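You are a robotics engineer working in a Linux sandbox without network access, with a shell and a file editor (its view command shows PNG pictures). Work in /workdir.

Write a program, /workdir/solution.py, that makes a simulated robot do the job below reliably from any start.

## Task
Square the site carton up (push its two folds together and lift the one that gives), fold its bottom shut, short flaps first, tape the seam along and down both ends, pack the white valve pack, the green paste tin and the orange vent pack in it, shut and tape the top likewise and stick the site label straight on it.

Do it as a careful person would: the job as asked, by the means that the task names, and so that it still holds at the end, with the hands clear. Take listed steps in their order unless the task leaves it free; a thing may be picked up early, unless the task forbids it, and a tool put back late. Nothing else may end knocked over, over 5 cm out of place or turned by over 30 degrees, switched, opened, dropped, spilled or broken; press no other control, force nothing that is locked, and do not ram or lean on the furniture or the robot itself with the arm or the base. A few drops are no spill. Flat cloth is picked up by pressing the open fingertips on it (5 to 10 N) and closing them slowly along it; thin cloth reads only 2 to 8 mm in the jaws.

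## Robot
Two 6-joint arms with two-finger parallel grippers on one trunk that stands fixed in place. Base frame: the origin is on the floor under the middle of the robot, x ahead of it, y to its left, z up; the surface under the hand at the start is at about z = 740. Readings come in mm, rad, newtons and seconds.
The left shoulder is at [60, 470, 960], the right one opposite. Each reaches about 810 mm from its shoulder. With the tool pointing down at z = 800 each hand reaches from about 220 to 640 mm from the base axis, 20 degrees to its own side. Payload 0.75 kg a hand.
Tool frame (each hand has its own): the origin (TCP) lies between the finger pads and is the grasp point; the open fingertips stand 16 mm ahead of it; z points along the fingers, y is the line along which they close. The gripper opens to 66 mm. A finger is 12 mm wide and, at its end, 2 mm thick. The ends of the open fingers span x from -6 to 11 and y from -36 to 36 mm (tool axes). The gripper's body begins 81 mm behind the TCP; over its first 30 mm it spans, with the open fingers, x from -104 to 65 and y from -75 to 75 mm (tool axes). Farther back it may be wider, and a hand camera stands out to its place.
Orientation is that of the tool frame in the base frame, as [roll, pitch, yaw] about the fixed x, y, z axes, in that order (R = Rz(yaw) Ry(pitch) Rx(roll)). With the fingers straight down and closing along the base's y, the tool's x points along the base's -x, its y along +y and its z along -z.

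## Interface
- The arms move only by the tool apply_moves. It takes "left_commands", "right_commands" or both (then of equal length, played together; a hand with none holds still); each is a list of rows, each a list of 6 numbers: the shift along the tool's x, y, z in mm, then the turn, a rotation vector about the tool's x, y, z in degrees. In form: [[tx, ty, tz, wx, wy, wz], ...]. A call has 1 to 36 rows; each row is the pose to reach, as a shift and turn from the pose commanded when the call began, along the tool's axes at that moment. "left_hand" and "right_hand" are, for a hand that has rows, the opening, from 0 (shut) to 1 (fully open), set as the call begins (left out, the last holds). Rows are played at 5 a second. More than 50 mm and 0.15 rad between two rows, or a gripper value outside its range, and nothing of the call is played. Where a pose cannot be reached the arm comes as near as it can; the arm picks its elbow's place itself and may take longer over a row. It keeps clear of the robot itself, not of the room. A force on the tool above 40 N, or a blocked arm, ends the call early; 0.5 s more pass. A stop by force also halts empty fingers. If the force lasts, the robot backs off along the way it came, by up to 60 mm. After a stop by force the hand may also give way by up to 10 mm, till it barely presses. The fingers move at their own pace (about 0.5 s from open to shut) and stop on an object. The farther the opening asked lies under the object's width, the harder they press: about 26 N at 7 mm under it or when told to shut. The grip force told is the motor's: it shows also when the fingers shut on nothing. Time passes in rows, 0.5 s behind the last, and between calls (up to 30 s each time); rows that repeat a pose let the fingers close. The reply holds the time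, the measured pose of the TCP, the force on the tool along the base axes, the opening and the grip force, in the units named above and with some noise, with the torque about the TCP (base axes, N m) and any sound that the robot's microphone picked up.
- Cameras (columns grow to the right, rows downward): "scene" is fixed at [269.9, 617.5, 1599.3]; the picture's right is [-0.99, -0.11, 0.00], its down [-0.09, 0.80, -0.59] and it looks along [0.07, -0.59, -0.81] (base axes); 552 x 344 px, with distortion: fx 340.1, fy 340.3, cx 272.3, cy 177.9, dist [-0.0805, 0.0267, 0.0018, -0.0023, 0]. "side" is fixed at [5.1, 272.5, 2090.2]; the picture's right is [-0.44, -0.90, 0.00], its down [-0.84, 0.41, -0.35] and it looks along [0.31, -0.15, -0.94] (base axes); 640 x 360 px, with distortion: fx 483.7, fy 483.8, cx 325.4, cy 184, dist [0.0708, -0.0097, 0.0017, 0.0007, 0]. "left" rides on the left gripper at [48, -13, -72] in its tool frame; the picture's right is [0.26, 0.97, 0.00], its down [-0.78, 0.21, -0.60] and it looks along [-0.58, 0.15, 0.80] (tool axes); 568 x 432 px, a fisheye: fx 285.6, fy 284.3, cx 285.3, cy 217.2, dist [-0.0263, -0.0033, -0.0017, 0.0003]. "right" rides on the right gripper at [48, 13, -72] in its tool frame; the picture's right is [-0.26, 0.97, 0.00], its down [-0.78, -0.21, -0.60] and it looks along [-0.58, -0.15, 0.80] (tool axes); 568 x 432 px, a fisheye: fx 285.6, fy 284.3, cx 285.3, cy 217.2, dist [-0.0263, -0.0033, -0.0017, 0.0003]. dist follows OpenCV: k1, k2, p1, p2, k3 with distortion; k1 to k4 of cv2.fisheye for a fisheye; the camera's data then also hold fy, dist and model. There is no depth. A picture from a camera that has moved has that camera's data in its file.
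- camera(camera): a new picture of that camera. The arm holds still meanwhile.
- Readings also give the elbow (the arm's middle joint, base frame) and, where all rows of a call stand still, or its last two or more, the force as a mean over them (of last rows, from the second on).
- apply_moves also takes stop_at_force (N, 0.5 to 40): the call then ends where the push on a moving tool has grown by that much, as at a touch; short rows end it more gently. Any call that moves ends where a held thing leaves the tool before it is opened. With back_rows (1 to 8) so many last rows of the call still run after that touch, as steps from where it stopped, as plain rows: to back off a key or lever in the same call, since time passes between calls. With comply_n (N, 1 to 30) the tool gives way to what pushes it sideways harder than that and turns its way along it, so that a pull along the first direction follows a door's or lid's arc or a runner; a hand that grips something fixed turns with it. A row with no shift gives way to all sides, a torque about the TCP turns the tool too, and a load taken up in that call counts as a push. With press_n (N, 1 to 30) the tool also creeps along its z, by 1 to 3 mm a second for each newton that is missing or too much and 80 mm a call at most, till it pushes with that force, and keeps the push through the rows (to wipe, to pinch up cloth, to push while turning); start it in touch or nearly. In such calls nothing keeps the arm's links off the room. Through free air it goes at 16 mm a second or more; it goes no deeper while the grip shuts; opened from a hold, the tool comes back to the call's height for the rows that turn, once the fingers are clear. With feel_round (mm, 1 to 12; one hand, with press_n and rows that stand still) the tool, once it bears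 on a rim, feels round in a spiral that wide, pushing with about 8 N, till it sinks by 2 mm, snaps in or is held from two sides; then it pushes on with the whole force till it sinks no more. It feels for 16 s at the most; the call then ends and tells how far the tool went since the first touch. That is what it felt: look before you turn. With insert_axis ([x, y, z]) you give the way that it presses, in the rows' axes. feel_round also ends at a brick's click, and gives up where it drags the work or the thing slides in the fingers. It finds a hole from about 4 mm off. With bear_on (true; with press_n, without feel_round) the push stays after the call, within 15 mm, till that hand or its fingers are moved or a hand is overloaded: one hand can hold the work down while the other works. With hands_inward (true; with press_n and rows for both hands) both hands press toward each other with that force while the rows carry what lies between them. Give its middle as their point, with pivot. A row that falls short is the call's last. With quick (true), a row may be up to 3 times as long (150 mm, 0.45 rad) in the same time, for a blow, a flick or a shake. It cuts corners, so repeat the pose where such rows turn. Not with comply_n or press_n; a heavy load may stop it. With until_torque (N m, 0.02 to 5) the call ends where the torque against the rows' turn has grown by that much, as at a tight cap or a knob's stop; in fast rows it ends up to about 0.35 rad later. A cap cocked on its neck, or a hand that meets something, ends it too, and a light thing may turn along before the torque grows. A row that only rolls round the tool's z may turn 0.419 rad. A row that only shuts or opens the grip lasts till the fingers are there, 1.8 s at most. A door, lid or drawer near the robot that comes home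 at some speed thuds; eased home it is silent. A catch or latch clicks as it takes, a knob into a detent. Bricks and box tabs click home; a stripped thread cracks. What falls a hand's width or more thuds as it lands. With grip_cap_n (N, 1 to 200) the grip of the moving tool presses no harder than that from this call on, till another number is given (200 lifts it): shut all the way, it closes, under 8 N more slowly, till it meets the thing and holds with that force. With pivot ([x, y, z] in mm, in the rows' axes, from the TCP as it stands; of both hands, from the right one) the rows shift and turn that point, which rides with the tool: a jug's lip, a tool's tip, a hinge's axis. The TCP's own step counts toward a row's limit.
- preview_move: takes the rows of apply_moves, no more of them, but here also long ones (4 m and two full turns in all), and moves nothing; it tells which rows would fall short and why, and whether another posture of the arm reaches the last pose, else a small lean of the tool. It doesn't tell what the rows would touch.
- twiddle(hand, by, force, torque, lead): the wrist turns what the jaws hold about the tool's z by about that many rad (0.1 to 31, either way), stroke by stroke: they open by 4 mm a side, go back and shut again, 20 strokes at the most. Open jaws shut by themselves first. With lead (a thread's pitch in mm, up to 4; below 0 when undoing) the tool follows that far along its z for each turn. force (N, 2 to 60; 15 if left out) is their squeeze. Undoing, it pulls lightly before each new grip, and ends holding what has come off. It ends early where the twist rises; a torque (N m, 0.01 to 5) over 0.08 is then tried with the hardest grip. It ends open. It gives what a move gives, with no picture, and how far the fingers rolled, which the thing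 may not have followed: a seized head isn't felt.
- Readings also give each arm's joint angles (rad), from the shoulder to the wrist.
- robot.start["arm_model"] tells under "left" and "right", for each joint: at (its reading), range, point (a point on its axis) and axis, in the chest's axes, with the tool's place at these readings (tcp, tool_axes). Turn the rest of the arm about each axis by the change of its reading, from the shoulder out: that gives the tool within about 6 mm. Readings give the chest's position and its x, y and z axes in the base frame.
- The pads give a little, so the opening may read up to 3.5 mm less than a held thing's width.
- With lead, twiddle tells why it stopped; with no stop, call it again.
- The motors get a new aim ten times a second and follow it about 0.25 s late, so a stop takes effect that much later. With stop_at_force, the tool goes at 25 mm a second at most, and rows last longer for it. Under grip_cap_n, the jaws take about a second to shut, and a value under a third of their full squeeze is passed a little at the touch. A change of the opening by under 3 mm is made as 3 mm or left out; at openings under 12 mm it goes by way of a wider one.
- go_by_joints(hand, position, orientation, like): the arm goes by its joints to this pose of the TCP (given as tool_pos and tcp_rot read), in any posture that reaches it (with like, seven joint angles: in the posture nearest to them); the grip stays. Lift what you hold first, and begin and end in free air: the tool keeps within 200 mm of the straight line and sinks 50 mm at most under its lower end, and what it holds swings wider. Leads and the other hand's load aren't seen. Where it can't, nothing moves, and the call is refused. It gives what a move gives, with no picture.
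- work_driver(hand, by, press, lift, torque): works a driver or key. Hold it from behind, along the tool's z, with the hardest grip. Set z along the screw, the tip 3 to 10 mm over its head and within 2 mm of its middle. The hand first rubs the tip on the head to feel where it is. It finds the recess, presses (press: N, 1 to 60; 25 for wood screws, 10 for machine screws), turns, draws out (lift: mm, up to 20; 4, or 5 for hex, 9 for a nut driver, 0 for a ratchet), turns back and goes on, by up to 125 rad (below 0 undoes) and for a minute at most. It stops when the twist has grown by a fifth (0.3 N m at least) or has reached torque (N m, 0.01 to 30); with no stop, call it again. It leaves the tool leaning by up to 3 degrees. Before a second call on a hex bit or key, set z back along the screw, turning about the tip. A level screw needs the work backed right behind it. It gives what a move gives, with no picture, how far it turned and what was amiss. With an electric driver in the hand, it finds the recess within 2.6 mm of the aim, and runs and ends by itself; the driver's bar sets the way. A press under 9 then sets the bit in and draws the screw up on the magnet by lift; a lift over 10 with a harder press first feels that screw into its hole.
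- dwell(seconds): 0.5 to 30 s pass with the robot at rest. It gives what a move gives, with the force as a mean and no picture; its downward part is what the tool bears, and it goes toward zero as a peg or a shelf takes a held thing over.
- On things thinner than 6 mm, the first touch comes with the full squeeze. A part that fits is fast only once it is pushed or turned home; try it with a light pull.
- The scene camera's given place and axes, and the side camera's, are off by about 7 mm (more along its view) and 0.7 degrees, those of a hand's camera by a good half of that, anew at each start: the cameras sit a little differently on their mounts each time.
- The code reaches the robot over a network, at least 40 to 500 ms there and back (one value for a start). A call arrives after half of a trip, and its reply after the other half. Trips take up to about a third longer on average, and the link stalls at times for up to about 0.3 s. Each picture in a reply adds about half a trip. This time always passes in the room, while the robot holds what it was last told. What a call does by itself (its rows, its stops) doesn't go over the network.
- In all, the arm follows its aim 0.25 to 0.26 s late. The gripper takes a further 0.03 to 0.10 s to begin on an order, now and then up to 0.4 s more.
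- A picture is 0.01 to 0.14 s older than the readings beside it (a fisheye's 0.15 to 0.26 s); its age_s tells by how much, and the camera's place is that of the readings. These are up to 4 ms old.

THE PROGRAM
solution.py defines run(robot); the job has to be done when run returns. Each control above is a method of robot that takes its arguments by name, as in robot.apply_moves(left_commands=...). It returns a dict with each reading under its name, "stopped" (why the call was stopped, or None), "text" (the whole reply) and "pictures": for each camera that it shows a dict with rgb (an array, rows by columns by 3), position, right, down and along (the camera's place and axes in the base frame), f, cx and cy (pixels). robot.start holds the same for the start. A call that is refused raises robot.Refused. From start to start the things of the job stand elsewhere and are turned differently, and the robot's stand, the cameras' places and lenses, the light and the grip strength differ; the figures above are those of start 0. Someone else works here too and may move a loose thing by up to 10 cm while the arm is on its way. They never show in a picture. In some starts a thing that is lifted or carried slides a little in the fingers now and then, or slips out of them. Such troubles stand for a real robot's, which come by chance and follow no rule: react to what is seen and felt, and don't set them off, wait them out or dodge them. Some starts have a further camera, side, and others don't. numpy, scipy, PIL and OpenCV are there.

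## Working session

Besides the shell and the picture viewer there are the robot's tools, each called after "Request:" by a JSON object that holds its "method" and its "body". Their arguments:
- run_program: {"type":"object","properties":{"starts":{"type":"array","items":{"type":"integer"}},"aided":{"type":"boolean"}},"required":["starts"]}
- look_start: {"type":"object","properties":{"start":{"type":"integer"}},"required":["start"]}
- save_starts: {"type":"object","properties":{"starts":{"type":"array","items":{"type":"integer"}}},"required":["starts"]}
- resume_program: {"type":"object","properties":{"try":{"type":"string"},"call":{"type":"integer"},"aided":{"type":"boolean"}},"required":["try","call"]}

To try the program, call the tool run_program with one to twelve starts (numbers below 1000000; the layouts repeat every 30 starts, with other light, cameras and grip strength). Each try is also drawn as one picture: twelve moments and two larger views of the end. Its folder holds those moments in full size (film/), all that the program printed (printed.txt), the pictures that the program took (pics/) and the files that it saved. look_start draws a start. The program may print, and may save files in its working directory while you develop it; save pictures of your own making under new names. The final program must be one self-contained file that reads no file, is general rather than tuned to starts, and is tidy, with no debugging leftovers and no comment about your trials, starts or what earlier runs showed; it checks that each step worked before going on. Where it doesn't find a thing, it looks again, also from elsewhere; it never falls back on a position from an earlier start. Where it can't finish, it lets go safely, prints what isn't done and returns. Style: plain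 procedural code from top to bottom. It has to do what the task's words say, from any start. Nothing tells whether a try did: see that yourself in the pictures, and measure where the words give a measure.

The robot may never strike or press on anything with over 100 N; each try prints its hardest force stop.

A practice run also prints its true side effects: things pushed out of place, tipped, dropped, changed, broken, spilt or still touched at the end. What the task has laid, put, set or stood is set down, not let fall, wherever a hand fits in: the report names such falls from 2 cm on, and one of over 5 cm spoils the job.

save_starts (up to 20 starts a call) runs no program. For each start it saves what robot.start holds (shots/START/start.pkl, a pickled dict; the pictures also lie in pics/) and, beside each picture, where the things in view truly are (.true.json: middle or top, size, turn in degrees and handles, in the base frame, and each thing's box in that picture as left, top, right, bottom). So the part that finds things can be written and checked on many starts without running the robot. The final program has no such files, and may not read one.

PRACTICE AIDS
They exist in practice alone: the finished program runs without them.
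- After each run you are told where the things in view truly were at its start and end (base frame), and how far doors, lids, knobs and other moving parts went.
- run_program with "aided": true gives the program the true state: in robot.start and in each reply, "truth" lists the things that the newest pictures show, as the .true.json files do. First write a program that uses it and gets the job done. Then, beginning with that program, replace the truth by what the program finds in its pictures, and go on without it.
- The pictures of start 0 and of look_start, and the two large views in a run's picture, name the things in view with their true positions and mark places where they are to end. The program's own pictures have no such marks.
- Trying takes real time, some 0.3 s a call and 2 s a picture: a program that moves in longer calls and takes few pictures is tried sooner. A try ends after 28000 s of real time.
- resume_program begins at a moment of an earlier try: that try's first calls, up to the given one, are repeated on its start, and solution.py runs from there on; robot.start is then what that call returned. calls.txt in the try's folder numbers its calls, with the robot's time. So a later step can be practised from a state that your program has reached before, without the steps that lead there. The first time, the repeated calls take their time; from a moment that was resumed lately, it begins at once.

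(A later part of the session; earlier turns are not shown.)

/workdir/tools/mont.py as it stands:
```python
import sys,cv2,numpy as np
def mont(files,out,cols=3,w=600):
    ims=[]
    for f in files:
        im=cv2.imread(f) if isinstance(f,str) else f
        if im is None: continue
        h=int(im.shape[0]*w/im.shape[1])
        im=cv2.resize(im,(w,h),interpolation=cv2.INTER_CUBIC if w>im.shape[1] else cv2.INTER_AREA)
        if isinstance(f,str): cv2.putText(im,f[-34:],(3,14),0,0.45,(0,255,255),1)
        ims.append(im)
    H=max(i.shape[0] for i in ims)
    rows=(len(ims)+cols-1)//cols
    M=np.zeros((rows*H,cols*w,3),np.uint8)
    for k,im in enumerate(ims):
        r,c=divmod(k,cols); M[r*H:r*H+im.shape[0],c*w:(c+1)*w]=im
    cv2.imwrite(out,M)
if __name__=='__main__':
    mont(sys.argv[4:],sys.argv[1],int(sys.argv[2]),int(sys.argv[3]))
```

View /workdir/view/a.png

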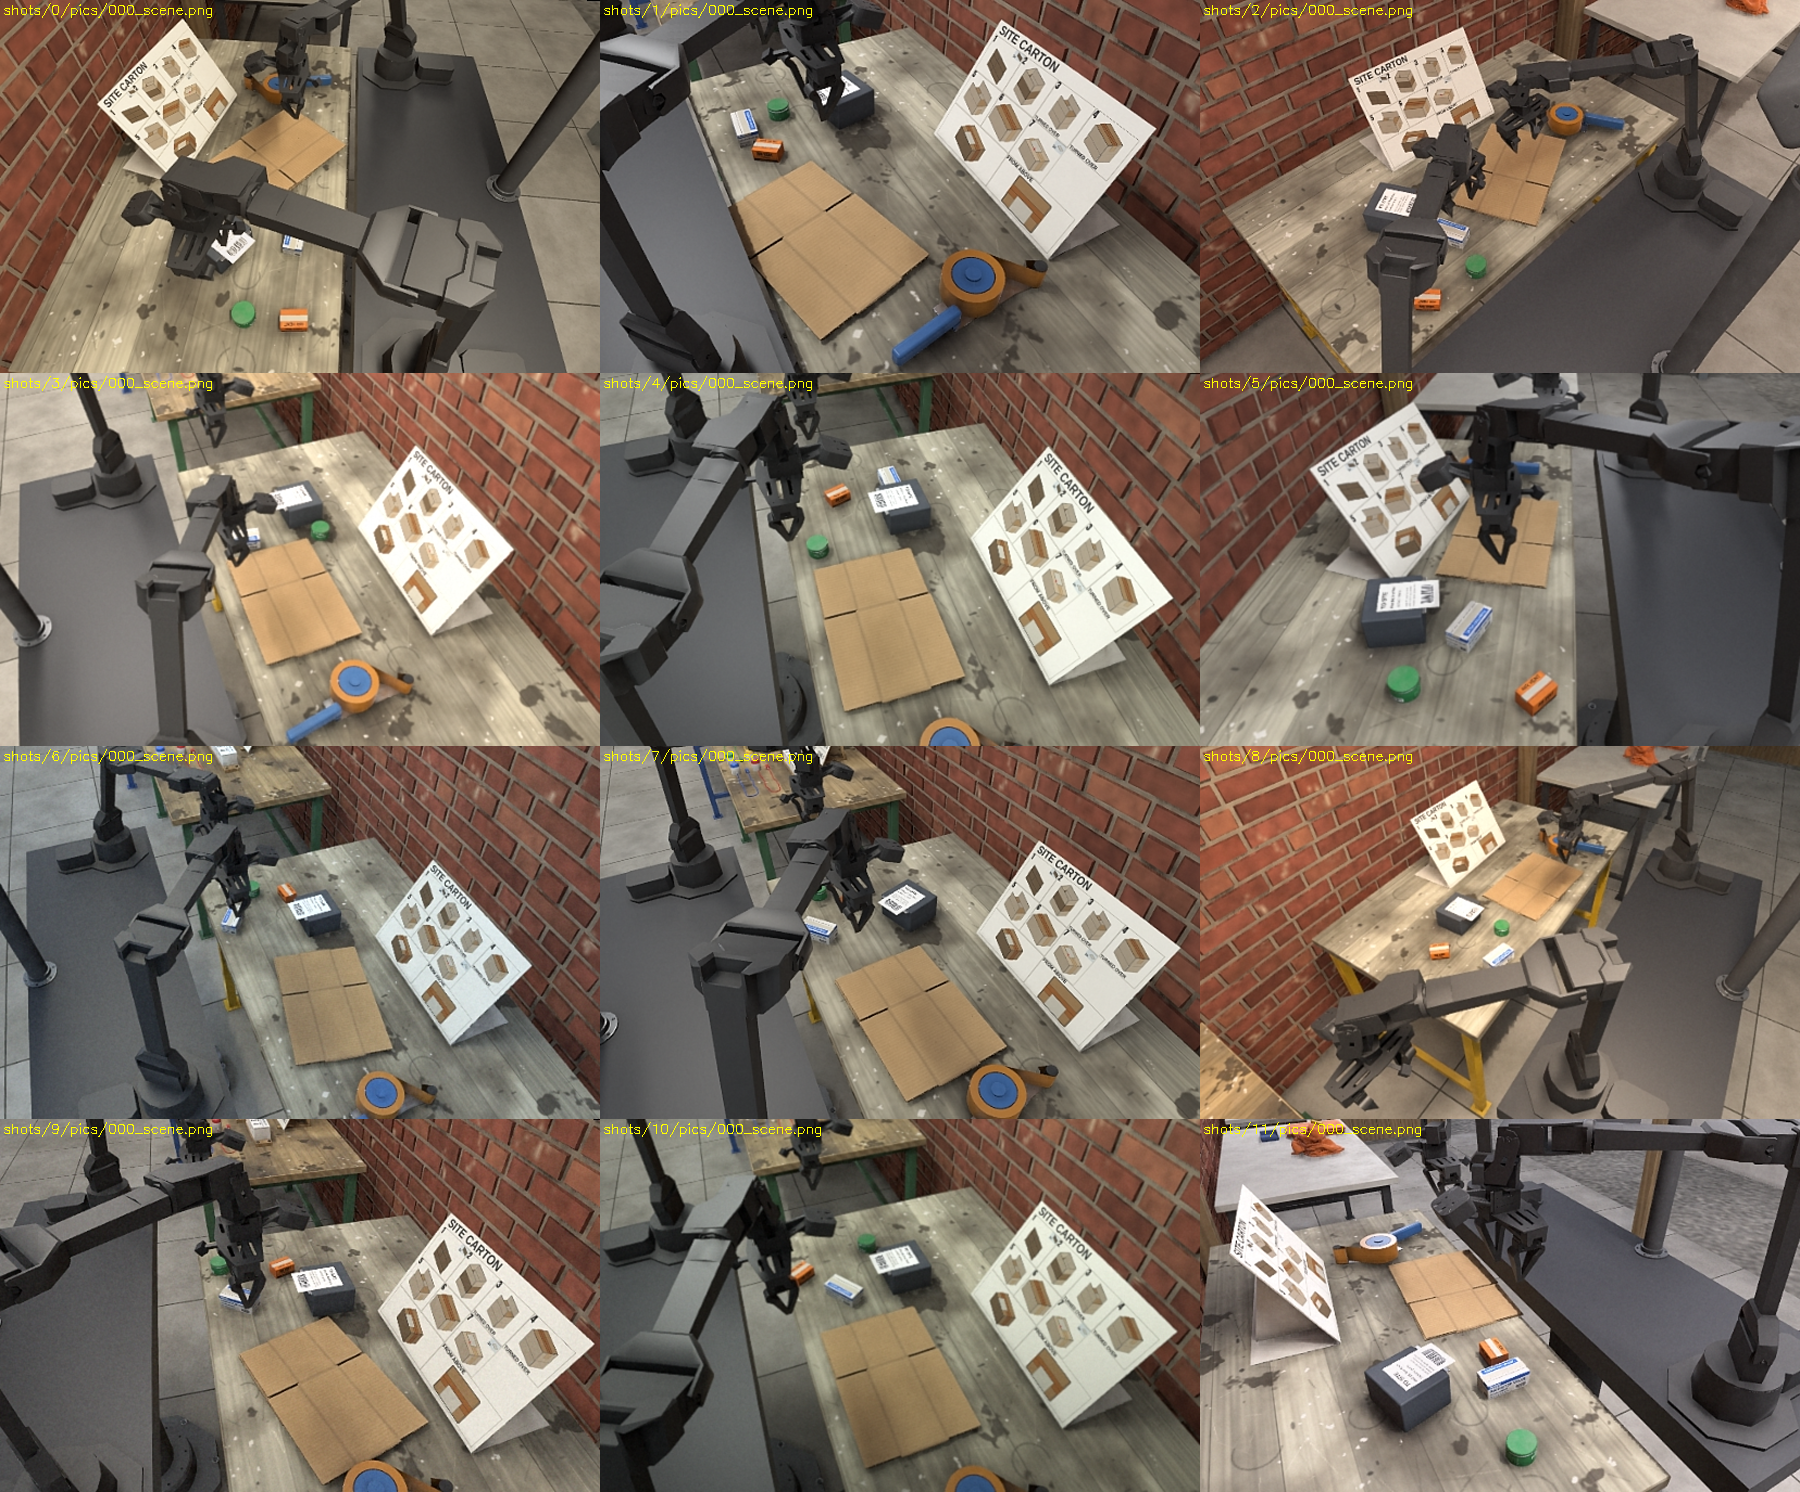

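View /workdir/view/b.png

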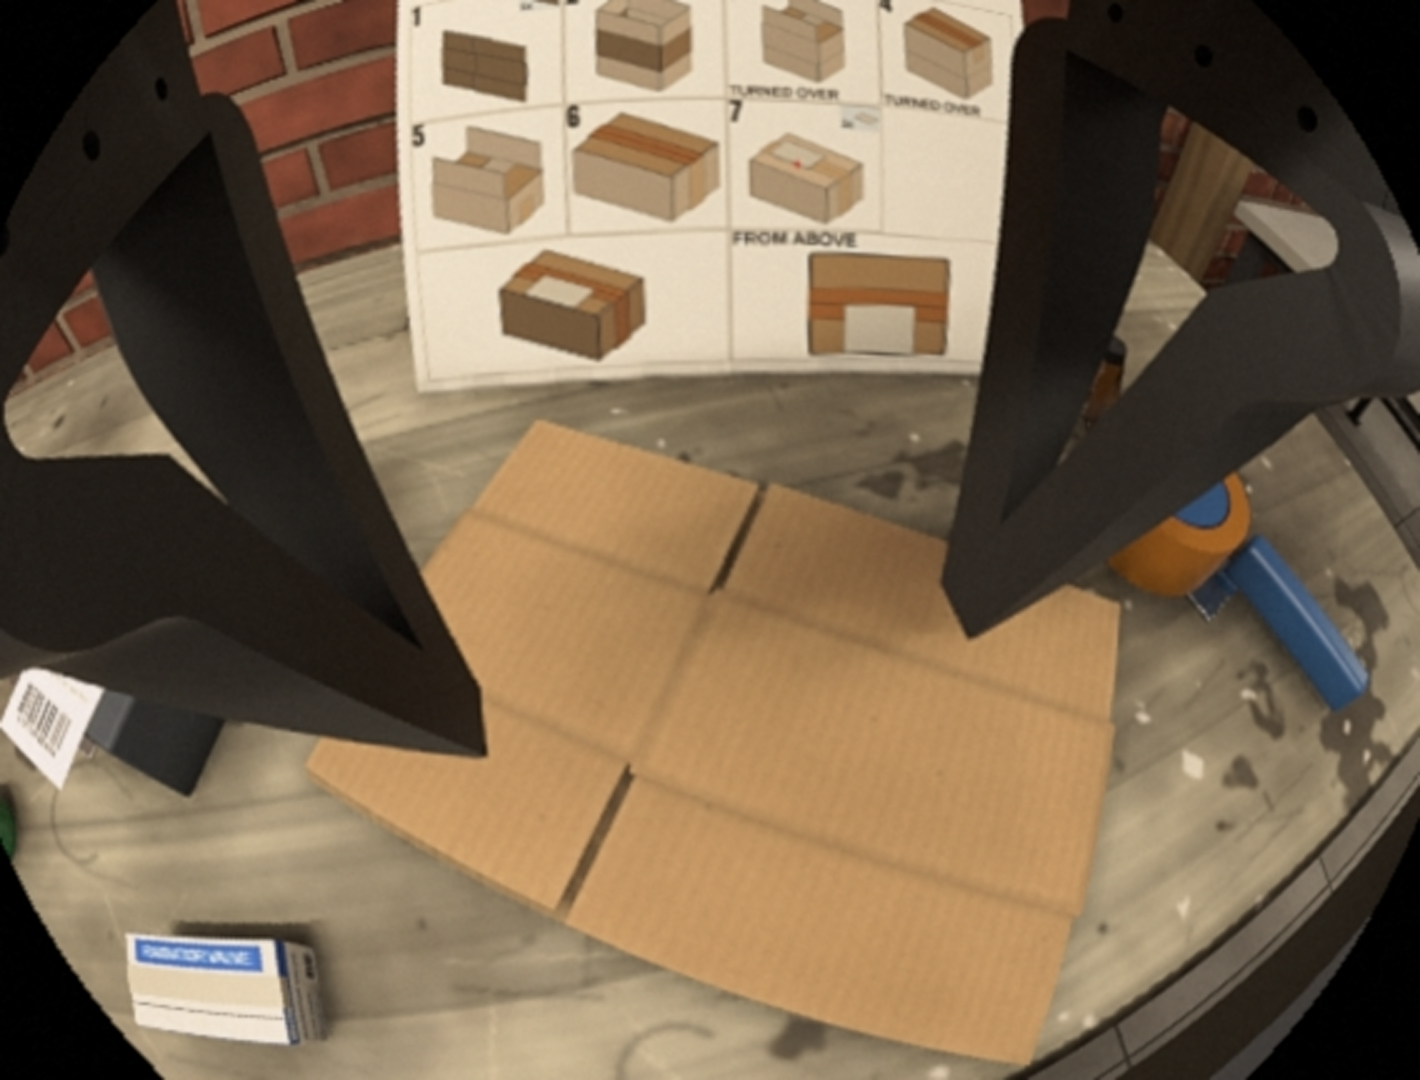

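```bash
cd /workdir
cat > lib0.py <<'E'
import numpy as np, cv2, pickle, json, os
from scipy.spatial.transform import Rotation as Rot
np.set_printoptions(precision=1, suppress=True, linewidth=200)
def unit(v):
    v=np.asarray(v,float); return v/np.linalg.norm(v)
def pose(p,R):
    T=np.eye(4); T[:3,:3]=R; T[:3,3]=p; return T
def axes(z,x=None,y=None):
    z=unit(z)
    if x is not None:
        x=np.asarray(x,float); x=unit(x-z*(x@z)); y=np.cross(z,x)
    else:
        y=np.asarray(y,float); y=unit(y-z*(y@z)); x=np.cross(y,z)
    return np.column_stack([x,y,z])
def rv(v): return Rot.from_rotvec(np.radians(np.asarray(v,float))).as_matrix()
def meas(r,h): return pose(r[h+'_tool_pos'],Rot.from_euler('xyz',r[h+'_tcp_rot']).as_matrix())
def diff(A,B):
    return np.r_[B[:3,3]-A[:3,3], np.degrees(Rot.from_matrix(B[:3,:3]@A[:3,:3].T).as_rotvec())]
E
cat > exp.py <<'E'
def run(robot):
    print(os.getcwd(), os.listdir('.'), os.path.exists('/workdir/lib0.py'))
    s=robot.start
    print([k for k in s], type(s.get('truth')))
    def go(h,p,R):
        r=robot.go_by_joints(hand=h,position=list(map(float,p)),orientation=list(Rot.from_matrix(R).as_euler('xyz')))
        print(h,'go',r['clock'],r['stopped'],diff(pose(p,R),meas(r,h)),list(r['pictures']))
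        return r
    r=go('right',[430,-150,960],axes([1,-0.1,0.25],y=[0,1,0]))
    print(r['text'])
    r=robot.camera(camera='right'); print(r['text']); print(r.get('truth'))
    r=go('right',[400,-430,900],axes([0,0,-1],x=[1,0,0]) if False else axes([-0.3,0,-1],x=[-1,0,0]))
    r=robot.camera(camera='right')
    r=go('right',[500,-400,840],axes([-0.3,0,-1],x=[-1,0,0]))
    r=robot.camera(camera='right')
    r=robot.apply_moves(right_commands=[[0,0,-10,0,0,0],[0,0,-20,0,0,0]])
    print(r['text'],list(r['pictures']))
    r=robot.preview_move(right_commands=[[0,0,-10,0,0,0],[0,0,900,0,0,0]]); print(r)
    r=robot.camera(camera='side')
    r=robot.camera(camera='scene')
E
cat lib0.py exp.py > solution.py
```

```text
(no output)
```

Request:
{"method": "run_program", "body": {"starts": [0], "aided": true}}

```text
start 0: the program crashed; ended at 0 s after 1 calls; force stops 0; side effects: none; picture: runs/003_start0/film.png
truly, at the start (base frame, mm): site carton middle [462.0, -67.0, 742.0], turned -129.0 degrees; white valve pack middle [324.0, 153.0, 759.0], turned -93.0 degrees; site carton inside top [428.0, -39.0, 818.0], turned -129.0 degrees; green paste tin middle [417.0, 369.0, 758.0], turned 136.0 degrees; orange vent pack middle [303.0, 369.0, 756.0], turned 7.0 degrees; site label middle [481.0, 210.0, 815.0], turned -122.0 degrees; site carton back bottom flap middle [299.0, -127.0, 751.0], turned to 0.0 degrees (shut 90.0, open 0.0); site carton back wall middle [368.0, -184.0, 751.0], turned to 178.0 degrees (shut 90.0, open 0.0); site carton front bottom flap middle [393.0, -11.0, 742.0], turned to 0.0 degrees (shut 90.0, open 0.0); site carton left bottom flap middle [419.0, 14.0, 748.0], turned to 0.0 degrees (shut 90.0, open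 0.0); site carton left wall middle [484.0, -40.0, 748.0], turned to 2.0 degrees (shut 90.0, open 0.0); site carton back top flap middle [436.0, -240.0, 751.0], turned to 0.0 degrees (shut 90.0, open 0.0); label feeder middle [503.0, 196.0, 777.0], turned -122.0 degrees; site carton front top flap middle [531.0, -123.0, 742.0], turned to 0.0 degrees (shut 90.0, open 0.0); site carton left top flap middle [550.0, -94.0, 748.0], turned to 0.0 degrees (shut 90.0, open 0.0); blue tape gun middle [409.0, -432.0, 769.0], turned 14.0 degrees
truly, at the end (base frame, mm): site carton middle [462.0, -67.0, 742.0], turned -129.0 degrees; white valve pack middle [324.0, 153.0, 759.0], turned -93.0 degrees; site carton inside top [428.0, -39.0, 818.0], turned -129.0 degrees; green paste tin middle [417.0, 369.0, 758.0], turned 136.0 degrees; orange vent pack middle [303.0, 369.0, 756.0], turned 7.0 degrees; site label middle [481.0, 210.0, 815.0], turned -122.0 degrees; site carton back bottom flap middle [299.0, -127.0, 751.0], turned to 0.0 degrees (shut 90.0, open 0.0); site carton back wall middle [368.0, -184.0, 751.0], turned to 178.0 degrees (shut 90.0, open 0.0); site carton front bottom flap middle [393.0, -11.0, 742.0], turned to 0.0 degrees (shut 90.0, open 0.0); site carton left bottom flap middle [419.0, 14.0, 748.0], turned to 0.0 degrees (shut 90.0, open 0.0); site carton left wall middle [484.0, -40.0, 748.0], turned to 2.0 degrees (shut 90.0, open 0.0); site carton back top flap middle [436.0, -240.0, 751.0], turned to 0.0 degrees (shut 90.0, open 0.0); label feeder middle [503.0, 196.0, 777.0], turned -122.0 degrees; site carton front top flap middle [531.0, -123.0, 742.0], turned to 0.0 degrees (shut 90.0, open 0.0); site carton left top flap middle [550.0,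 -94.0, 748.0], turned to 0.0 degrees (shut 90.0, open 0.0); blue tape gun middle [409.0, -432.0, 769.0], turned 14.0 degrees
truly, parts that move: site carton back bottom flap turns from 90 (shut) to 0 (open) degrees: 0 at the start, 0 to 0 on the way, 0 at the end; site carton back wall turns from 90 (shut) to 0 (open) degrees: 178 at the start, 178 to 178 on the way, 178 at the end; site carton front bottom flap turns from 90 (shut) to 0 (open) degrees: 0 at the start, 0 to 0 on the way, 0 at the end; site carton left bottom flap turns from 90 (shut) to 0 (open) degrees: 0 at the start, 0 to 0 on the way, 0 at the end; site carton left wall turns from 90 (shut) to 0 (open) degrees: 2 at the start, 2 to 2 on the way, 2 at the end; site carton back top flap turns from 90 (shut) to 0 (open) degrees: 0 at the start, 0 to 0 on the way, 0 at the end; site carton front top flap turns from 90 (shut) to 0 (open) degrees: 0 at the start, 0 to 0 on the way, 0 at the end; site carton left top flap turns from 90 (shut) to 0 (open) degrees: 0 at the start, 0 to 0 on the way, 0 at the end
/workdir/runs/003_start0 ['.link', 'solution.py', 'printed.txt', 'pics'] True
['stopped', 'text', 'clock', 'left_tool_pos', 'left_tcp_rot', 'left_force', 'left_moment', 'left_grip_width', 'left_finger_force', 'left_joint angles', 'left_elbow', 'right_tool_pos', 'right_tcp_rot', 'right_force', 'right_moment', 'right_grip_width', 'right_finger_force', 'right_joint angles', 'right_elbow', 'chest position', 'chest axes', 'truth', 'pictures', 'arm_model'] <class 'list'>
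Traceback (most recent call last):
  File "solution.py", line 27, in run
    r=go('right',[430,-150,960],axes([1,-0.1,0.25],y=[0,1,0]))
  File "solution.py", line 24, in go
    r=robot.go_by_joints(hand=h,position=list(map(float,p)),orientation=list(Rot.from_matrix(R).as_euler('xyz')))
Refused: it found no way there; nothing moved
```

```bash
cd /workdir; cat > lib0.py <<'E'
import numpy as np, cv2, pickle, json, os
from scipy.spatial.transform import Rotation as Rot
np.set_printoptions(precision=1, suppress=True, linewidth=200)
X,Y,Z=np.eye(3)
def unit(v):
    v=np.asarray(v,float); return v/np.linalg.norm(v)
def pose(p,R=np.eye(3)):
    T=np.eye(4); T[:3,:3]=R; T[:3,3]=p; return T
def axes(z,x=None,y=None):
    z=unit(z)
    if x is not None:
        x=np.asarray(x,float); x=unit(x-z*(x@z)); y=np.cross(z,x)
    else:
        y=np.asarray(y,float); y=unit(y-z*(y@z)); x=np.cross(y,z)
    return np.column_stack([x,y,z])
def rv(v): return Rot.from_rotvec(np.radians(np.asarray(v,float))).as_matrix()
def rotvec(R): return np.degrees(Rot.from_matrix(R).as_rotvec())
def meas(r,h): return pose(r[h+'_tool_pos'],Rot.from_euler('xyz',r[h+'_tcp_rot']).as_matrix())
def diff(A,B): return np.r_[B[:3,3]-A[:3,3], rotvec(B[:3,:3]@A[:3,:3].T)]
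def inv(T): return pose(-T[:3,:3].T@T[:3,3],T[:3,:3].T)
def Rz(a): c,s=np.cos(a),np.sin(a); return np.array([[c,-s,0],[s,c,0],[0,0,1.]])
def Ry(a): c,s=np.cos(a),np.sin(a); return np.array([[c,0,s],[0,1.,0],[-s,0,c]])
SIDE={'left':-1,'right':1}
LO=np.array([-3.054,-1.815,0.035,-3.054,-1.8326,-3.054]); HI=np.array([3.054,1.2217,3.1067,3.054,2.199,3.054])
def joints(r,h): return np.array(r[h+'_joint angles'])[[0,1,3,4,5,6]]
def chain(h,q):
    s=SIDE[h]
    A=pose([60,-470*s,960],Rz(s*q[0])@Ry(q[1]))
    B=A@pose([60,0,300],Ry(q[2]))
    C=B@pose([0,0,300],Rz(s*q[3])@Ry(q[4]))
    return A,B,C,C@pose([0,0,200],Rz(s*q[5]))
def fk(h,q): return chain(h,q)[3]
def ik(h,T):
    s=SIDE[h]; w=T[:3,3]-200*T[:3,2]-[60,-470*s,960]
    r=np.hypot(w[0],w[1]); d=np.hypot(r,w[2]); a=np.hypot(60,300); off=np.arctan2(60,300)
    c=(d*d-a*a-9e4)/(600*a)
    if abs(c)>1: return []
    e=np.arccos(c); q0=s*np.arctan2(w[1],w[0])
    q1=np.arctan2(r,w[2])-np.arctan2(300*np.sin(e),a+300*np.cos(e))-off; q2=e+off
    M=(Rz(s*q0)@Ry(q1+q2)).T@T[:3,:3]
    out=[]
    for g in (1,-1):
        out.append(np.array([q0,q1,q2,s*np.arctan2(g*M[1,2],g*M[0,2]),g*np.arccos(np.clip(M[2,2],-1,1)),s*np.arctan2(g*M[2,1],-g*M[2,0])]))
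    return out
def margin(q): return np.degrees(min((q-LO).min(),(HI-q).min()))
E
python3 -c "
from lib0 import *
for s in range(4):
  d=pickle.load(open(f'shots/{s}/start.pkl','rb'))
  for h in SIDE:
    q=joints(d,h); print(diff(fk(h,q),meas(d,h)), np.degrees(ik(h,meas(d,h))[0]-q))
for p,R in [([430,-150,960],axes([1,-0.1,0.25],y=[0,1,0])),([500,-200,960],axes([1,0,-0.1],x=[0,0,1])),([480,-200,950],axes([0.5,0,-1],x=[-1,0,0]))]:
  print([(np.degrees(q),margin(q)) for q in ik('right',pose(p,R))])
"
cat > exp.py <<'E'
def run(robot):
    def go(h,p,R):
        try: r=robot.go_by_joints(hand=h,position=list(map(float,p)),orientation=list(Rot.from_matrix(R).as_euler('xyz')))
        except robot.Refused as e: print('refused',e); return
        print(h,'go',r['clock'],r['stopped'],diff(pose(p,R),meas(r,h)),list(r['pictures']))
        return r
    r=go('right',[500,-150,930],axes([0.7,0.2,-1],x=[-1,0,0]))
    r=robot.camera(camera='right'); print(r['text'])
    r=go('right',[400,-430,900],axes([-0.3,0,-1],x=[-1,0,0]))
    r=robot.camera(camera='right')
    r=go('right',[490,-400,830],axes([-0.3,0,-1],x=[-1,0,0]))
    r=robot.camera(camera='right')
    r=go('right',[520,-380,850],axes([0,-0.2,-1],x=[0,1,0]))
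    r=robot.camera(camera='right')
    r=go('right',[520,-460,850],axes([0,0.2,-1],x=[0,-1,0]))
    r=robot.camera(camera='right')
    r=robot.apply_moves(right_commands=[[0,0,-10,0,0,0],[0,0,-20,0,0,0]])
    print(r['text'],list(r['pictures']))
    r=robot.preview_move(right_commands=[[0,0,-10,0,0,0],[0,0,900,0,0,0]]); print(r['text'])
E
cat lib0.py exp.py > solution.py
```

```text
[-0.5  0.1  0.  -0.   0.   0.1] [-0.  -0.1  0.1  0.   0.   0.1]
[ 0.1 -0.7  0.1 -0.1 -0.  -0.1] [-0.  -0.1  0.1 -0.1 -0.   0.1]
[-0.6  0.2  0.3  0.1  0.   0. ] [ 0.  -0.   0.  -0.   0.1  0.1]
[-0.5  0.3  0.   0.  -0.1 -0. ] [ 0.1 -0.1  0.1 -0.  -0.1  0.1]
[-0.3  0.5  0.2  0.   0.   0. ] [ 0.  -0.1  0.1 -0.   0.   0. ]
[-0.5 -0.   0.4 -0.  -0.   0.1] [ 0.  -0.1  0.  -0.   0.  -0. ]
[-0.4  0.3  0.7 -0.1 -0.1  0. ] [-0.  -0.2  0.   0.   0.   0. ]
[ 0.5 -0.2  0.4  0.1 -0.1  0.1] [-0.  -0.1  0.  -0.1 -0.1 -0.1]
[(array([  62.5,   36.1,  112.3, -115.7,   90.9,  152.2]), np.float64(22.759972312599647)), (array([ 62.5,  36.1, 112.3,  64.3, -90.9, -27.8]), np.float64(14.073694722728906))]
[(array([  48.2,   23. ,  117.8, -121.3,   60.3,  -32.8]), np.float64(46.9678151466365)), (array([ 48.2,  23. , 117.8,  58.7, -60.3, 147.2]), np.float64(27.79950167168665))]
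[(array([ 39.2,  16.8,  92.8, -21.3,  51.2,  49.9]), np.float64(53.16893499336049)), (array([  39.2,   16.8,   92.8,  158.7,  -51.2, -130.1]), np.float64(16.27534205362767))]
```

Request:
{"method": "run_program", "body": {"starts": [0], "aided": true}}

```text
start 0: the program ran to its end; ended at 13 s after 12 calls; force stops 0; side effects: none; picture: runs/004_start0/film.png
truly, at the start (base frame, mm): site carton middle [462.0, -67.0, 742.0], turned -129.0 degrees; white valve pack middle [324.0, 153.0, 759.0], turned -93.0 degrees; site carton inside top [428.0, -39.0, 818.0], turned -129.0 degrees; green paste tin middle [417.0, 369.0, 758.0], turned 136.0 degrees; orange vent pack middle [303.0, 369.0, 756.0], turned 7.0 degrees; site label middle [481.0, 210.0, 815.0], turned -122.0 degrees; site carton back bottom flap middle [299.0, -127.0, 751.0], turned to 0.0 degrees (shut 90.0, open 0.0); site carton back wall middle [368.0, -184.0, 751.0], turned to 178.0 degrees (shut 90.0, open 0.0); site carton front bottom flap middle [393.0, -11.0, 742.0], turned to 0.0 degrees (shut 90.0, open 0.0); site carton left bottom flap middle [419.0, 14.0, 748.0], turned to 0.0 degrees (shut 90.0, open 0.0); site carton left wall middle [484.0, -40.0, 748.0], turned to 2.0 degrees (shut 90.0, open 0.0); site carton back top flap middle [436.0, -240.0, 751.0], turned to 0.0 degrees (shut 90.0, open 0.0); label feeder middle [503.0, 196.0, 777.0], turned -122.0 degrees; site carton front top flap middle [531.0, -123.0, 742.0], turned to 0.0 degrees (shut 90.0, open 0.0); site carton left top flap middle [550.0, -94.0, 748.0], turned to 0.0 degrees (shut 90.0, open 0.0); blue tape gun middle [409.0, -432.0, 769.0], turned 14.0 degrees
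truly, at the end (base frame, mm): site carton middle [462.0, -67.0, 742.0], turned -129.0 degrees; white valve pack middle [324.0, 153.0, 759.0], turned -93.0 degrees; site carton inside top [428.0, -39.0, 818.0], turned -129.0 degrees; green paste tin middle [417.0, 369.0, 758.0], turned 136.0 degrees; orange vent pack middle [303.0, 369.0, 756.0], turned 7.0 degrees; site label middle [481.0, 210.0, 815.0], turned -122.0 degrees; blue tape gun middle [409.0, -432.0, 769.0], turned 14.0 degrees; site carton right top flap middle [411.0, -264.0, 744.0], turned to -0.0 degrees (shut 90.0, open 0.0); site carton back top flap middle [436.0, -240.0, 751.0], turned to 0.0 degrees (shut 90.0, open 0.0); label feeder middle [503.0, 196.0, 777.0], turned -122.0 degrees; carton leaflet middle [729.0, -212.0, 873.0], turned -102.0 degrees; site carton back wall middle [368.0, -184.0, 751.0], turned to 178.0 degrees (shut 90.0, open 0.0); site carton front top flap middle [531.0, -123.0, 742.0], turned to 0.0 degrees (shut 90.0, open 0.0); site carton left top flap middle [550.0, -94.0, 748.0], turned to 0.0 degrees (shut 90.0, open 0.0); site carton back bottom flap middle [299.0, -127.0, 751.0], turned to 0.0 degrees (shut 90.0, open 0.0); site carton left wall middle [484.0, -40.0, 748.0], turned to 2.0 degrees (shut 90.0, open 0.0)
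truly, parts that move: site carton back bottom flap turns from 90 (shut) to 0 (open) degrees: 0 at the start, 0 to 0 on the way, 0 at the end; site carton back wall turns from 90 (shut) to 0 (open) degrees: 178 at the start, 178 to 178 on the way, 178 at the end; site carton front bottom flap turns from 90 (shut) to 0 (open) degrees: 0 at the start, 0 to 0 on the way, 0 at the end; site carton left bottom flap turns from 90 (shut) to 0 (open) degrees: 0 at the start, 0 to 0 on the way, 0 at the end; site carton left wall turns from 90 (shut) to 0 (open) degrees: 2 at the start, 2 to 2 on the way, 2 at the end; site carton back top flap turns from 90 (shut) to 0 (open) degrees: 0 at the start, 0 to 0 on the way, 0 at the end; site carton front top flap turns from 90 (shut) to 0 (open) degrees: 0 at the start, 0 to 0 on the way, 0 at the end; site carton left top flap turns from 90 (shut) to 0 (open) degrees: 0 at the start, 0 to 0 on the way, 0 at the end
right go 1.8 None [ -2.5  -1.3 -19.2  -1.4   1.7  -0.2] []
taken
right go 3.6 None [-0.5 -0.7 -9.8 -0.4  1.3 -0.2] []
right go 5.0 None [-4.7 -1.7 -5.6 -0.2  0.8 -0. ] []
right go 7.2 None [ -5.   -1.5 -15.8  -0.6   2.2   0.1] []
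right go 11.1 None [ -5.1   0.9 -15.4  -0.1   2.1   0.1] []
clock: 12.4
left_tool_pos: [436.8, 356.7, 1027.0]
left_tcp_rot: [3.135, -0.016, 3.14]
left_force: [-0.6, -0.7, -0.3]
left_moment: [0.05, -0.02, 0.02]
left_grip_width: 66.0
left_finger_force: 0.0
left_joint angles: [0.293, 0.129, 0.0, 1.518, -0.002, 1.511, 0.29]
left_elbow: [154.2, 442.1, 1249.8]
right_tool_pos: [513.0, -462.3, 850.6]
right_tcp_rot: [3.101, 0.199, -1.576]
right_force: [1.1, 0.3, -5.8]
right_moment: [0.04, -0.21, -0.07]
right_grip_width: 66.0
right_finger_force: 0.2
right_joint angles: [-0.07, 0.515, 0.0, 1.562, 0.216, 1.127, -1.738]
right_elbow: [259.1, -484.0, 1192.2]
right joints allow a turn about the tool's z of: [4.712, -1.222]
chest position: [-0.0, 0.2, 960.0]
chest axes: [[1.0, 0.0, 0.0], [0.0, 1.0, 0.0], [0.0, 0.0, 1.0]] []
right hand would fall short: row 2 (row 2: joint 2 at its end (1 is at the shoulder); short by 582.0 mm and 0.0 rad; no clear posture reaches the last pose from here)
```

```bash
cd /workdir; ls runs/004_start0 runs/004_start0/*/ | tr '\n' ' '; cat runs/004_start0/calls.txt | cut -c1-150 | head -5; python3 tools/mont.py view/a.png 3 640 runs/004_start0/pics/0{0[1-9],1[0-9]}_right.png 2>/dev/null
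```

```text
runs/004_start0: calls.txt film film.png pics printed.txt solution.py  runs/004_start0/film/: 00_0s.png 01_0s.png 02_5s.png 03_5s.png 04_5s.png 05_5s.png 06_11s.png 07_11s.png 08_11s.png 09_11s.png 10_13s.png 11_13s.png  runs/004_start0/pics/: 000_left.json 000_left.png 000_right.json 000_right.png 000_scene.json 000_scene.png 000_side.json 000_side.png 002_right.json 002_right.png 004_right.json 004_right.png 006_right.json 006_right.png 009_right.json 009_right.png 012_right.json 012_right.png 1 1.8 s go_by_joints
2 1.9 s camera
3 3.6 s go_by_joints
4 3.7 s camera
5 5.0 s go_by_joints
```

View /workdir/view/a.png

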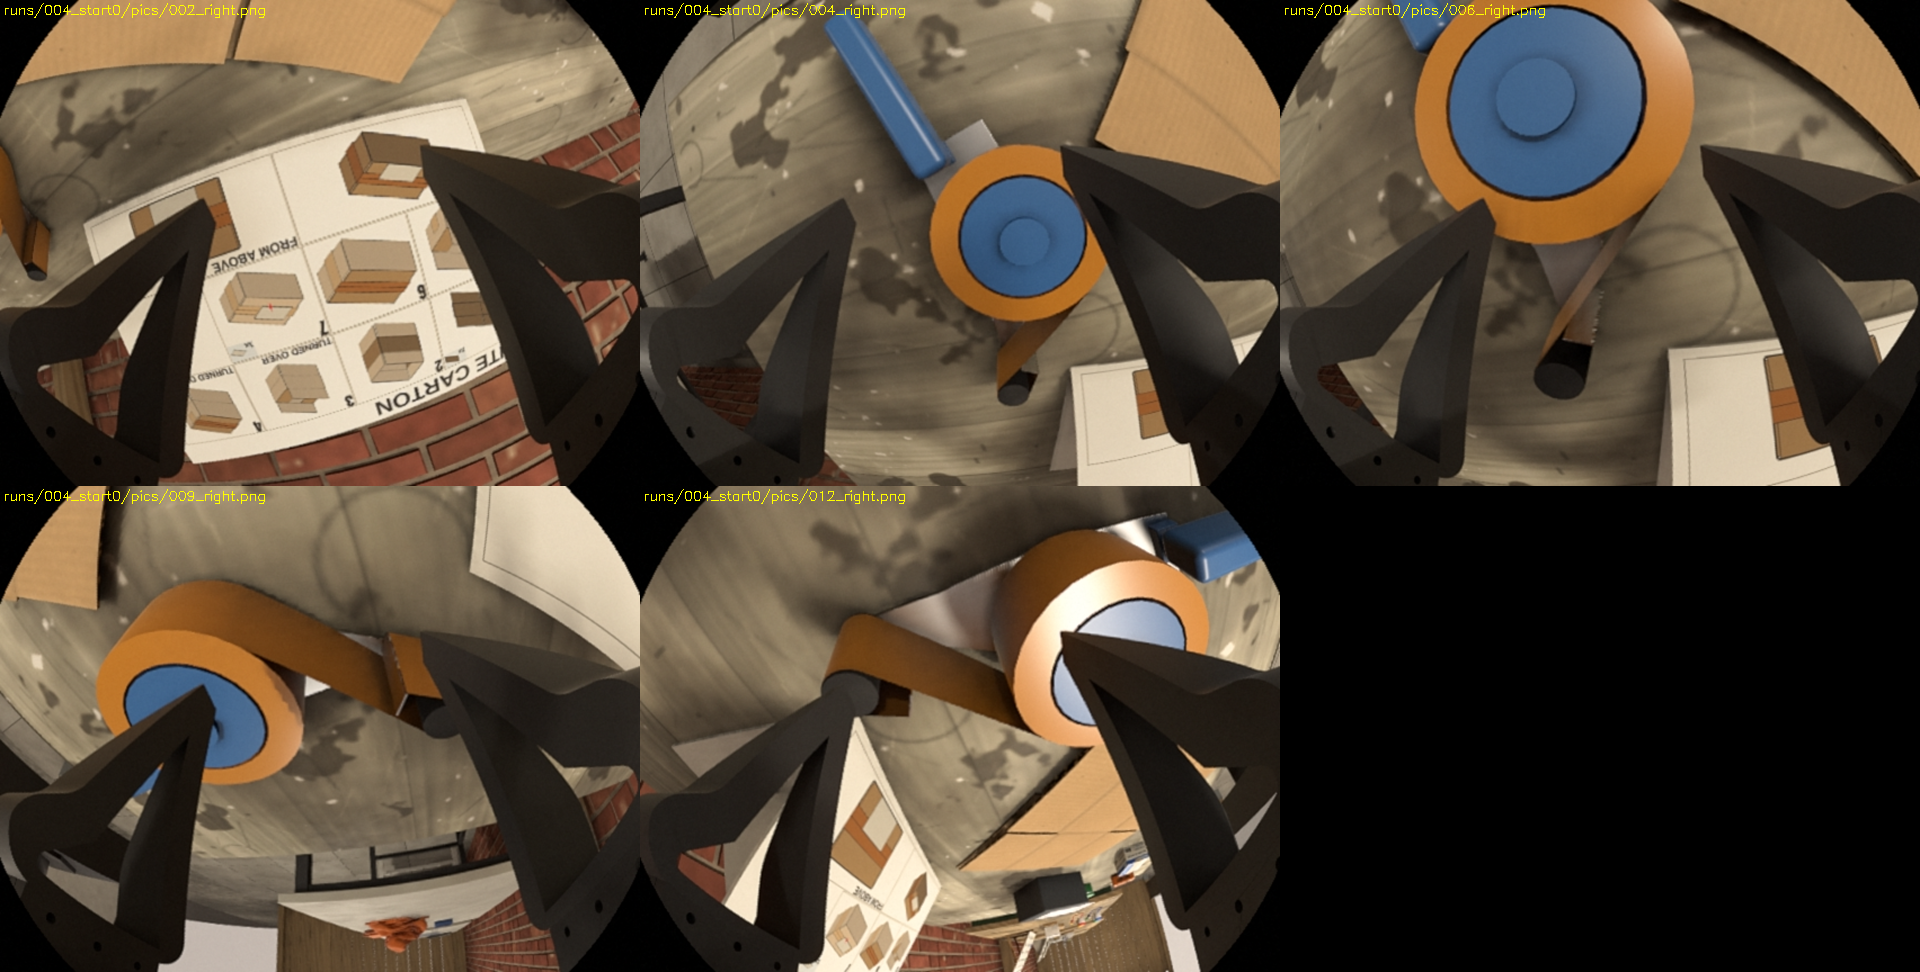

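View /workdir/runs/004_start0/film.png

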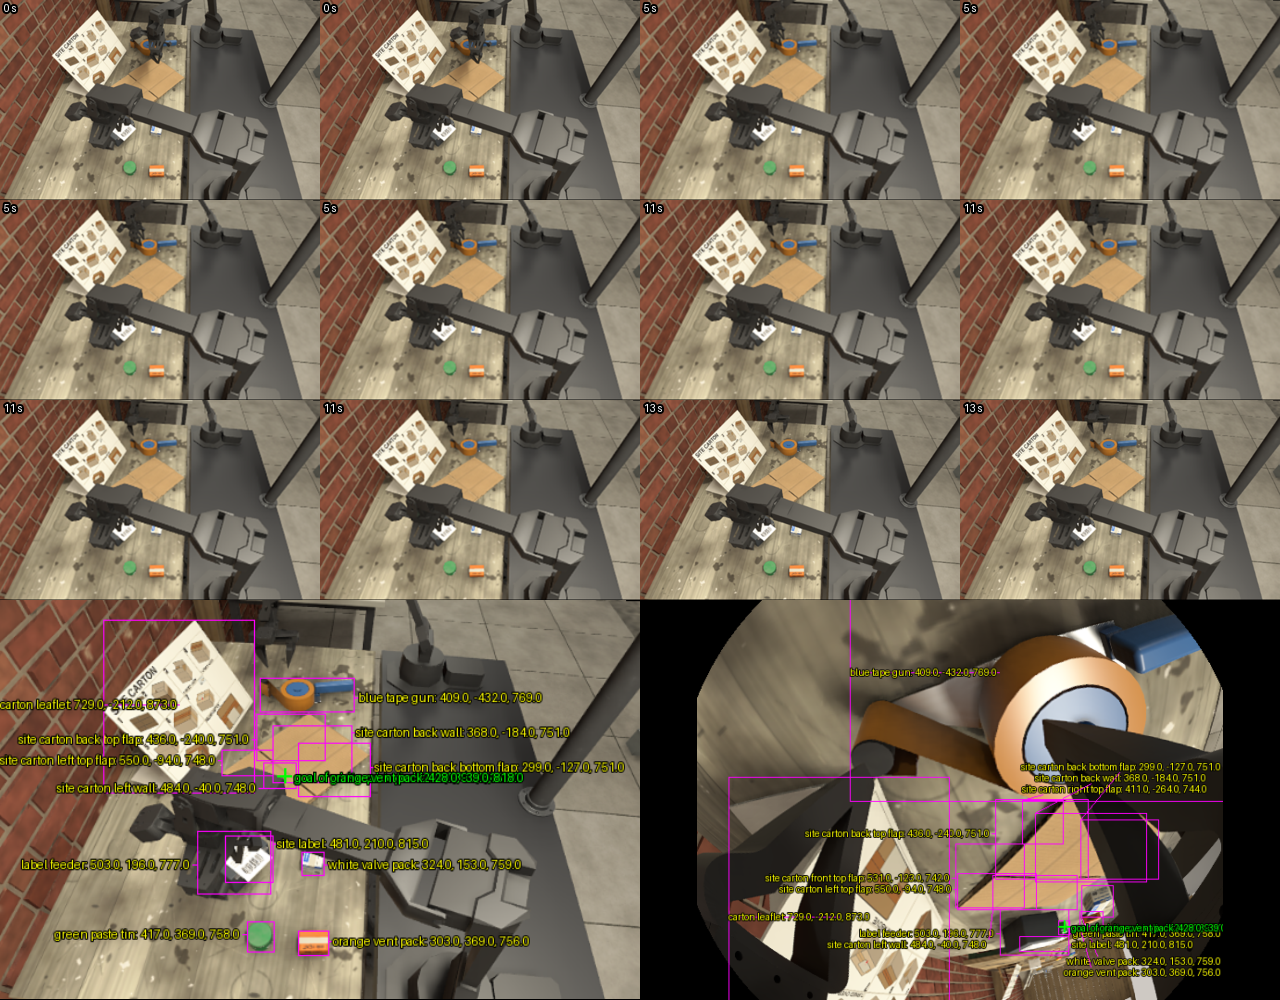

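```bash
cd /workdir; cat >> lib0.py <<'E'
def camT(c): return pose(c['position'],np.column_stack([c['right'],c['down'],c['along']]))
def project(c,P,T=None):
    T=camT(c) if T is None else T
    P=np.asarray(P,float); Q=(P.reshape(-1,3)-T[:3,3])@T[:3,:3]; k=c['dist']
    if c['model']=='fisheye':
        r=np.hypot(Q[:,0],Q[:,1])+1e-9; t=np.arctan2(r,Q[:,2]); t2=t*t
        s=t*(1+t2*(k[0]+t2*(k[1]+t2*(k[2]+t2*k[3]))))/r; u,v=Q[:,0]*s,Q[:,1]*s
    else:
        zz=np.maximum(Q[:,2],1e-3); x,y=Q[:,0]/zz,Q[:,1]/zz; r2=x*x+y*y; r2=np.minimum(r2,2.0); g=1+r2*(k[0]+r2*(k[1]+r2*k[4]))
        u=x*g+2*k[2]*x*y+k[3]*(r2+2*x*x); v=y*g+k[2]*(r2+2*y*y)+2*k[3]*x*y
    return np.stack([u*c['f']+c['cx'],v*c['fy']+c['cy']],-1).reshape(P.shape[:-1]+(2,))
def rays(c,uv,T=None):
    T=camT(c) if T is None else T
    uv=np.asarray(uv,float); p=uv.reshape(-1,2); x=(p[:,0]-c['cx'])/c['f']; y=(p[:,1]-c['cy'])/c['fy']; k=c['dist']
    if c['model']=='fisheye':
        d=np.hypot(x,y)+1e-12; t=d.copy()
        for _ in range(8):
            t2=t*t; t=d/(1+t2*(k[0]+t2*(k[1]+t2*(k[2]+t2*k[3]))))
        Q=np.stack([x/d*np.sin(t),y/d*np.sin(t),np.cos(t)],-1)
    else:
        a,b=x.copy(),y.copy()
        for _ in range(10):
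            r2=a*a+b*b; g=1+r2*(k[0]+r2*(k[1]+r2*k[4]))
            a,b=(x-2*k[2]*a*b-k[3]*(r2+2*a*a))/g,(y-k[2]*(r2+2*b*b)-2*k[3]*a*b)/g
        Q=np.stack([a,b,np.ones_like(a)],-1); Q/=np.linalg.norm(Q,axis=1)[:,None]
    return (Q@T[:3,:3].T).reshape(uv.shape[:-1]+(3,))
def onplane(c,uv,z,T=None):
    T=camT(c) if T is None else T
    d=rays(c,uv,T); return T[:3,3]+d*((z-T[2,3])/d[...,2])[...,None]
def loadpic(f):
    c=json.load(open(f.replace('.png','.json'))); c['rgb']=cv2.imread(f)[:,:,::-1].copy(); return c
def warp(c,o,ex,ey,w,h,T=None):
    g=np.asarray(o,float)+np.arange(w)[None,:,None]*np.asarray(ex,float)+np.arange(h)[:,None,None]*np.asarray(ey,float)
    m=project(c,g,T).astype(np.float32)
    return cv2.remap(c['rgb'],m[...,0],m[...,1],cv2.INTER_CUBIC)
E
python3 - <<'E'
from lib0 import *
d='runs/004_start0/pics/'
a=np.radians(14); ex=np.array([np.cos(a),np.sin(a),0]); ey=np.array([-np.sin(a),np.cos(a),0])
c0=np.array([409,-432,0.])
out=[]
for f,z in(('004',793),('006',793)):
    c=loadpic(d+f+'_right.png'); s=0.33
    im=warp(c,c0+[0,0,z]-180*ex+90*ey,ex*s,-ey*s,1150,540)[:,:,::-1].copy()
    for x in range(-180,200,20): cv2.line(im,(int((x+180)/s),0),(int((x+180)/s),8),(255,255,255)); cv2.putText(im,str(x),(int((x+180)/s)-10,20),0,0.35,(255,255,255))
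    for y in range(-80,90,20): cv2.line(im,(0,int((90-y)/s)),(8,int((90-y)/s)),(255,255,255)); cv2.putText(im,str(y),(10,int((90-y)/s)+3),0,0.35,(255,255,255))
    out.append(im)
L=np.vstack(out)
i1=cv2.resize(cv2.imread(d+'009_right.png')[100:240,280:440],(617,540),interpolation=cv2.INTER_CUBIC)
i2=cv2.resize(cv2.imread(d+'012_right.png')[90:230,140:300],(617,540),interpolation=cv2.INTER_CUBIC)
cv2.imwrite('view/a.png',np.hstack([L,np.clip(np.vstack([i1,i2])*1.5,0,255).astype(np.uint8)]))
E
```

```text
(no output)
```

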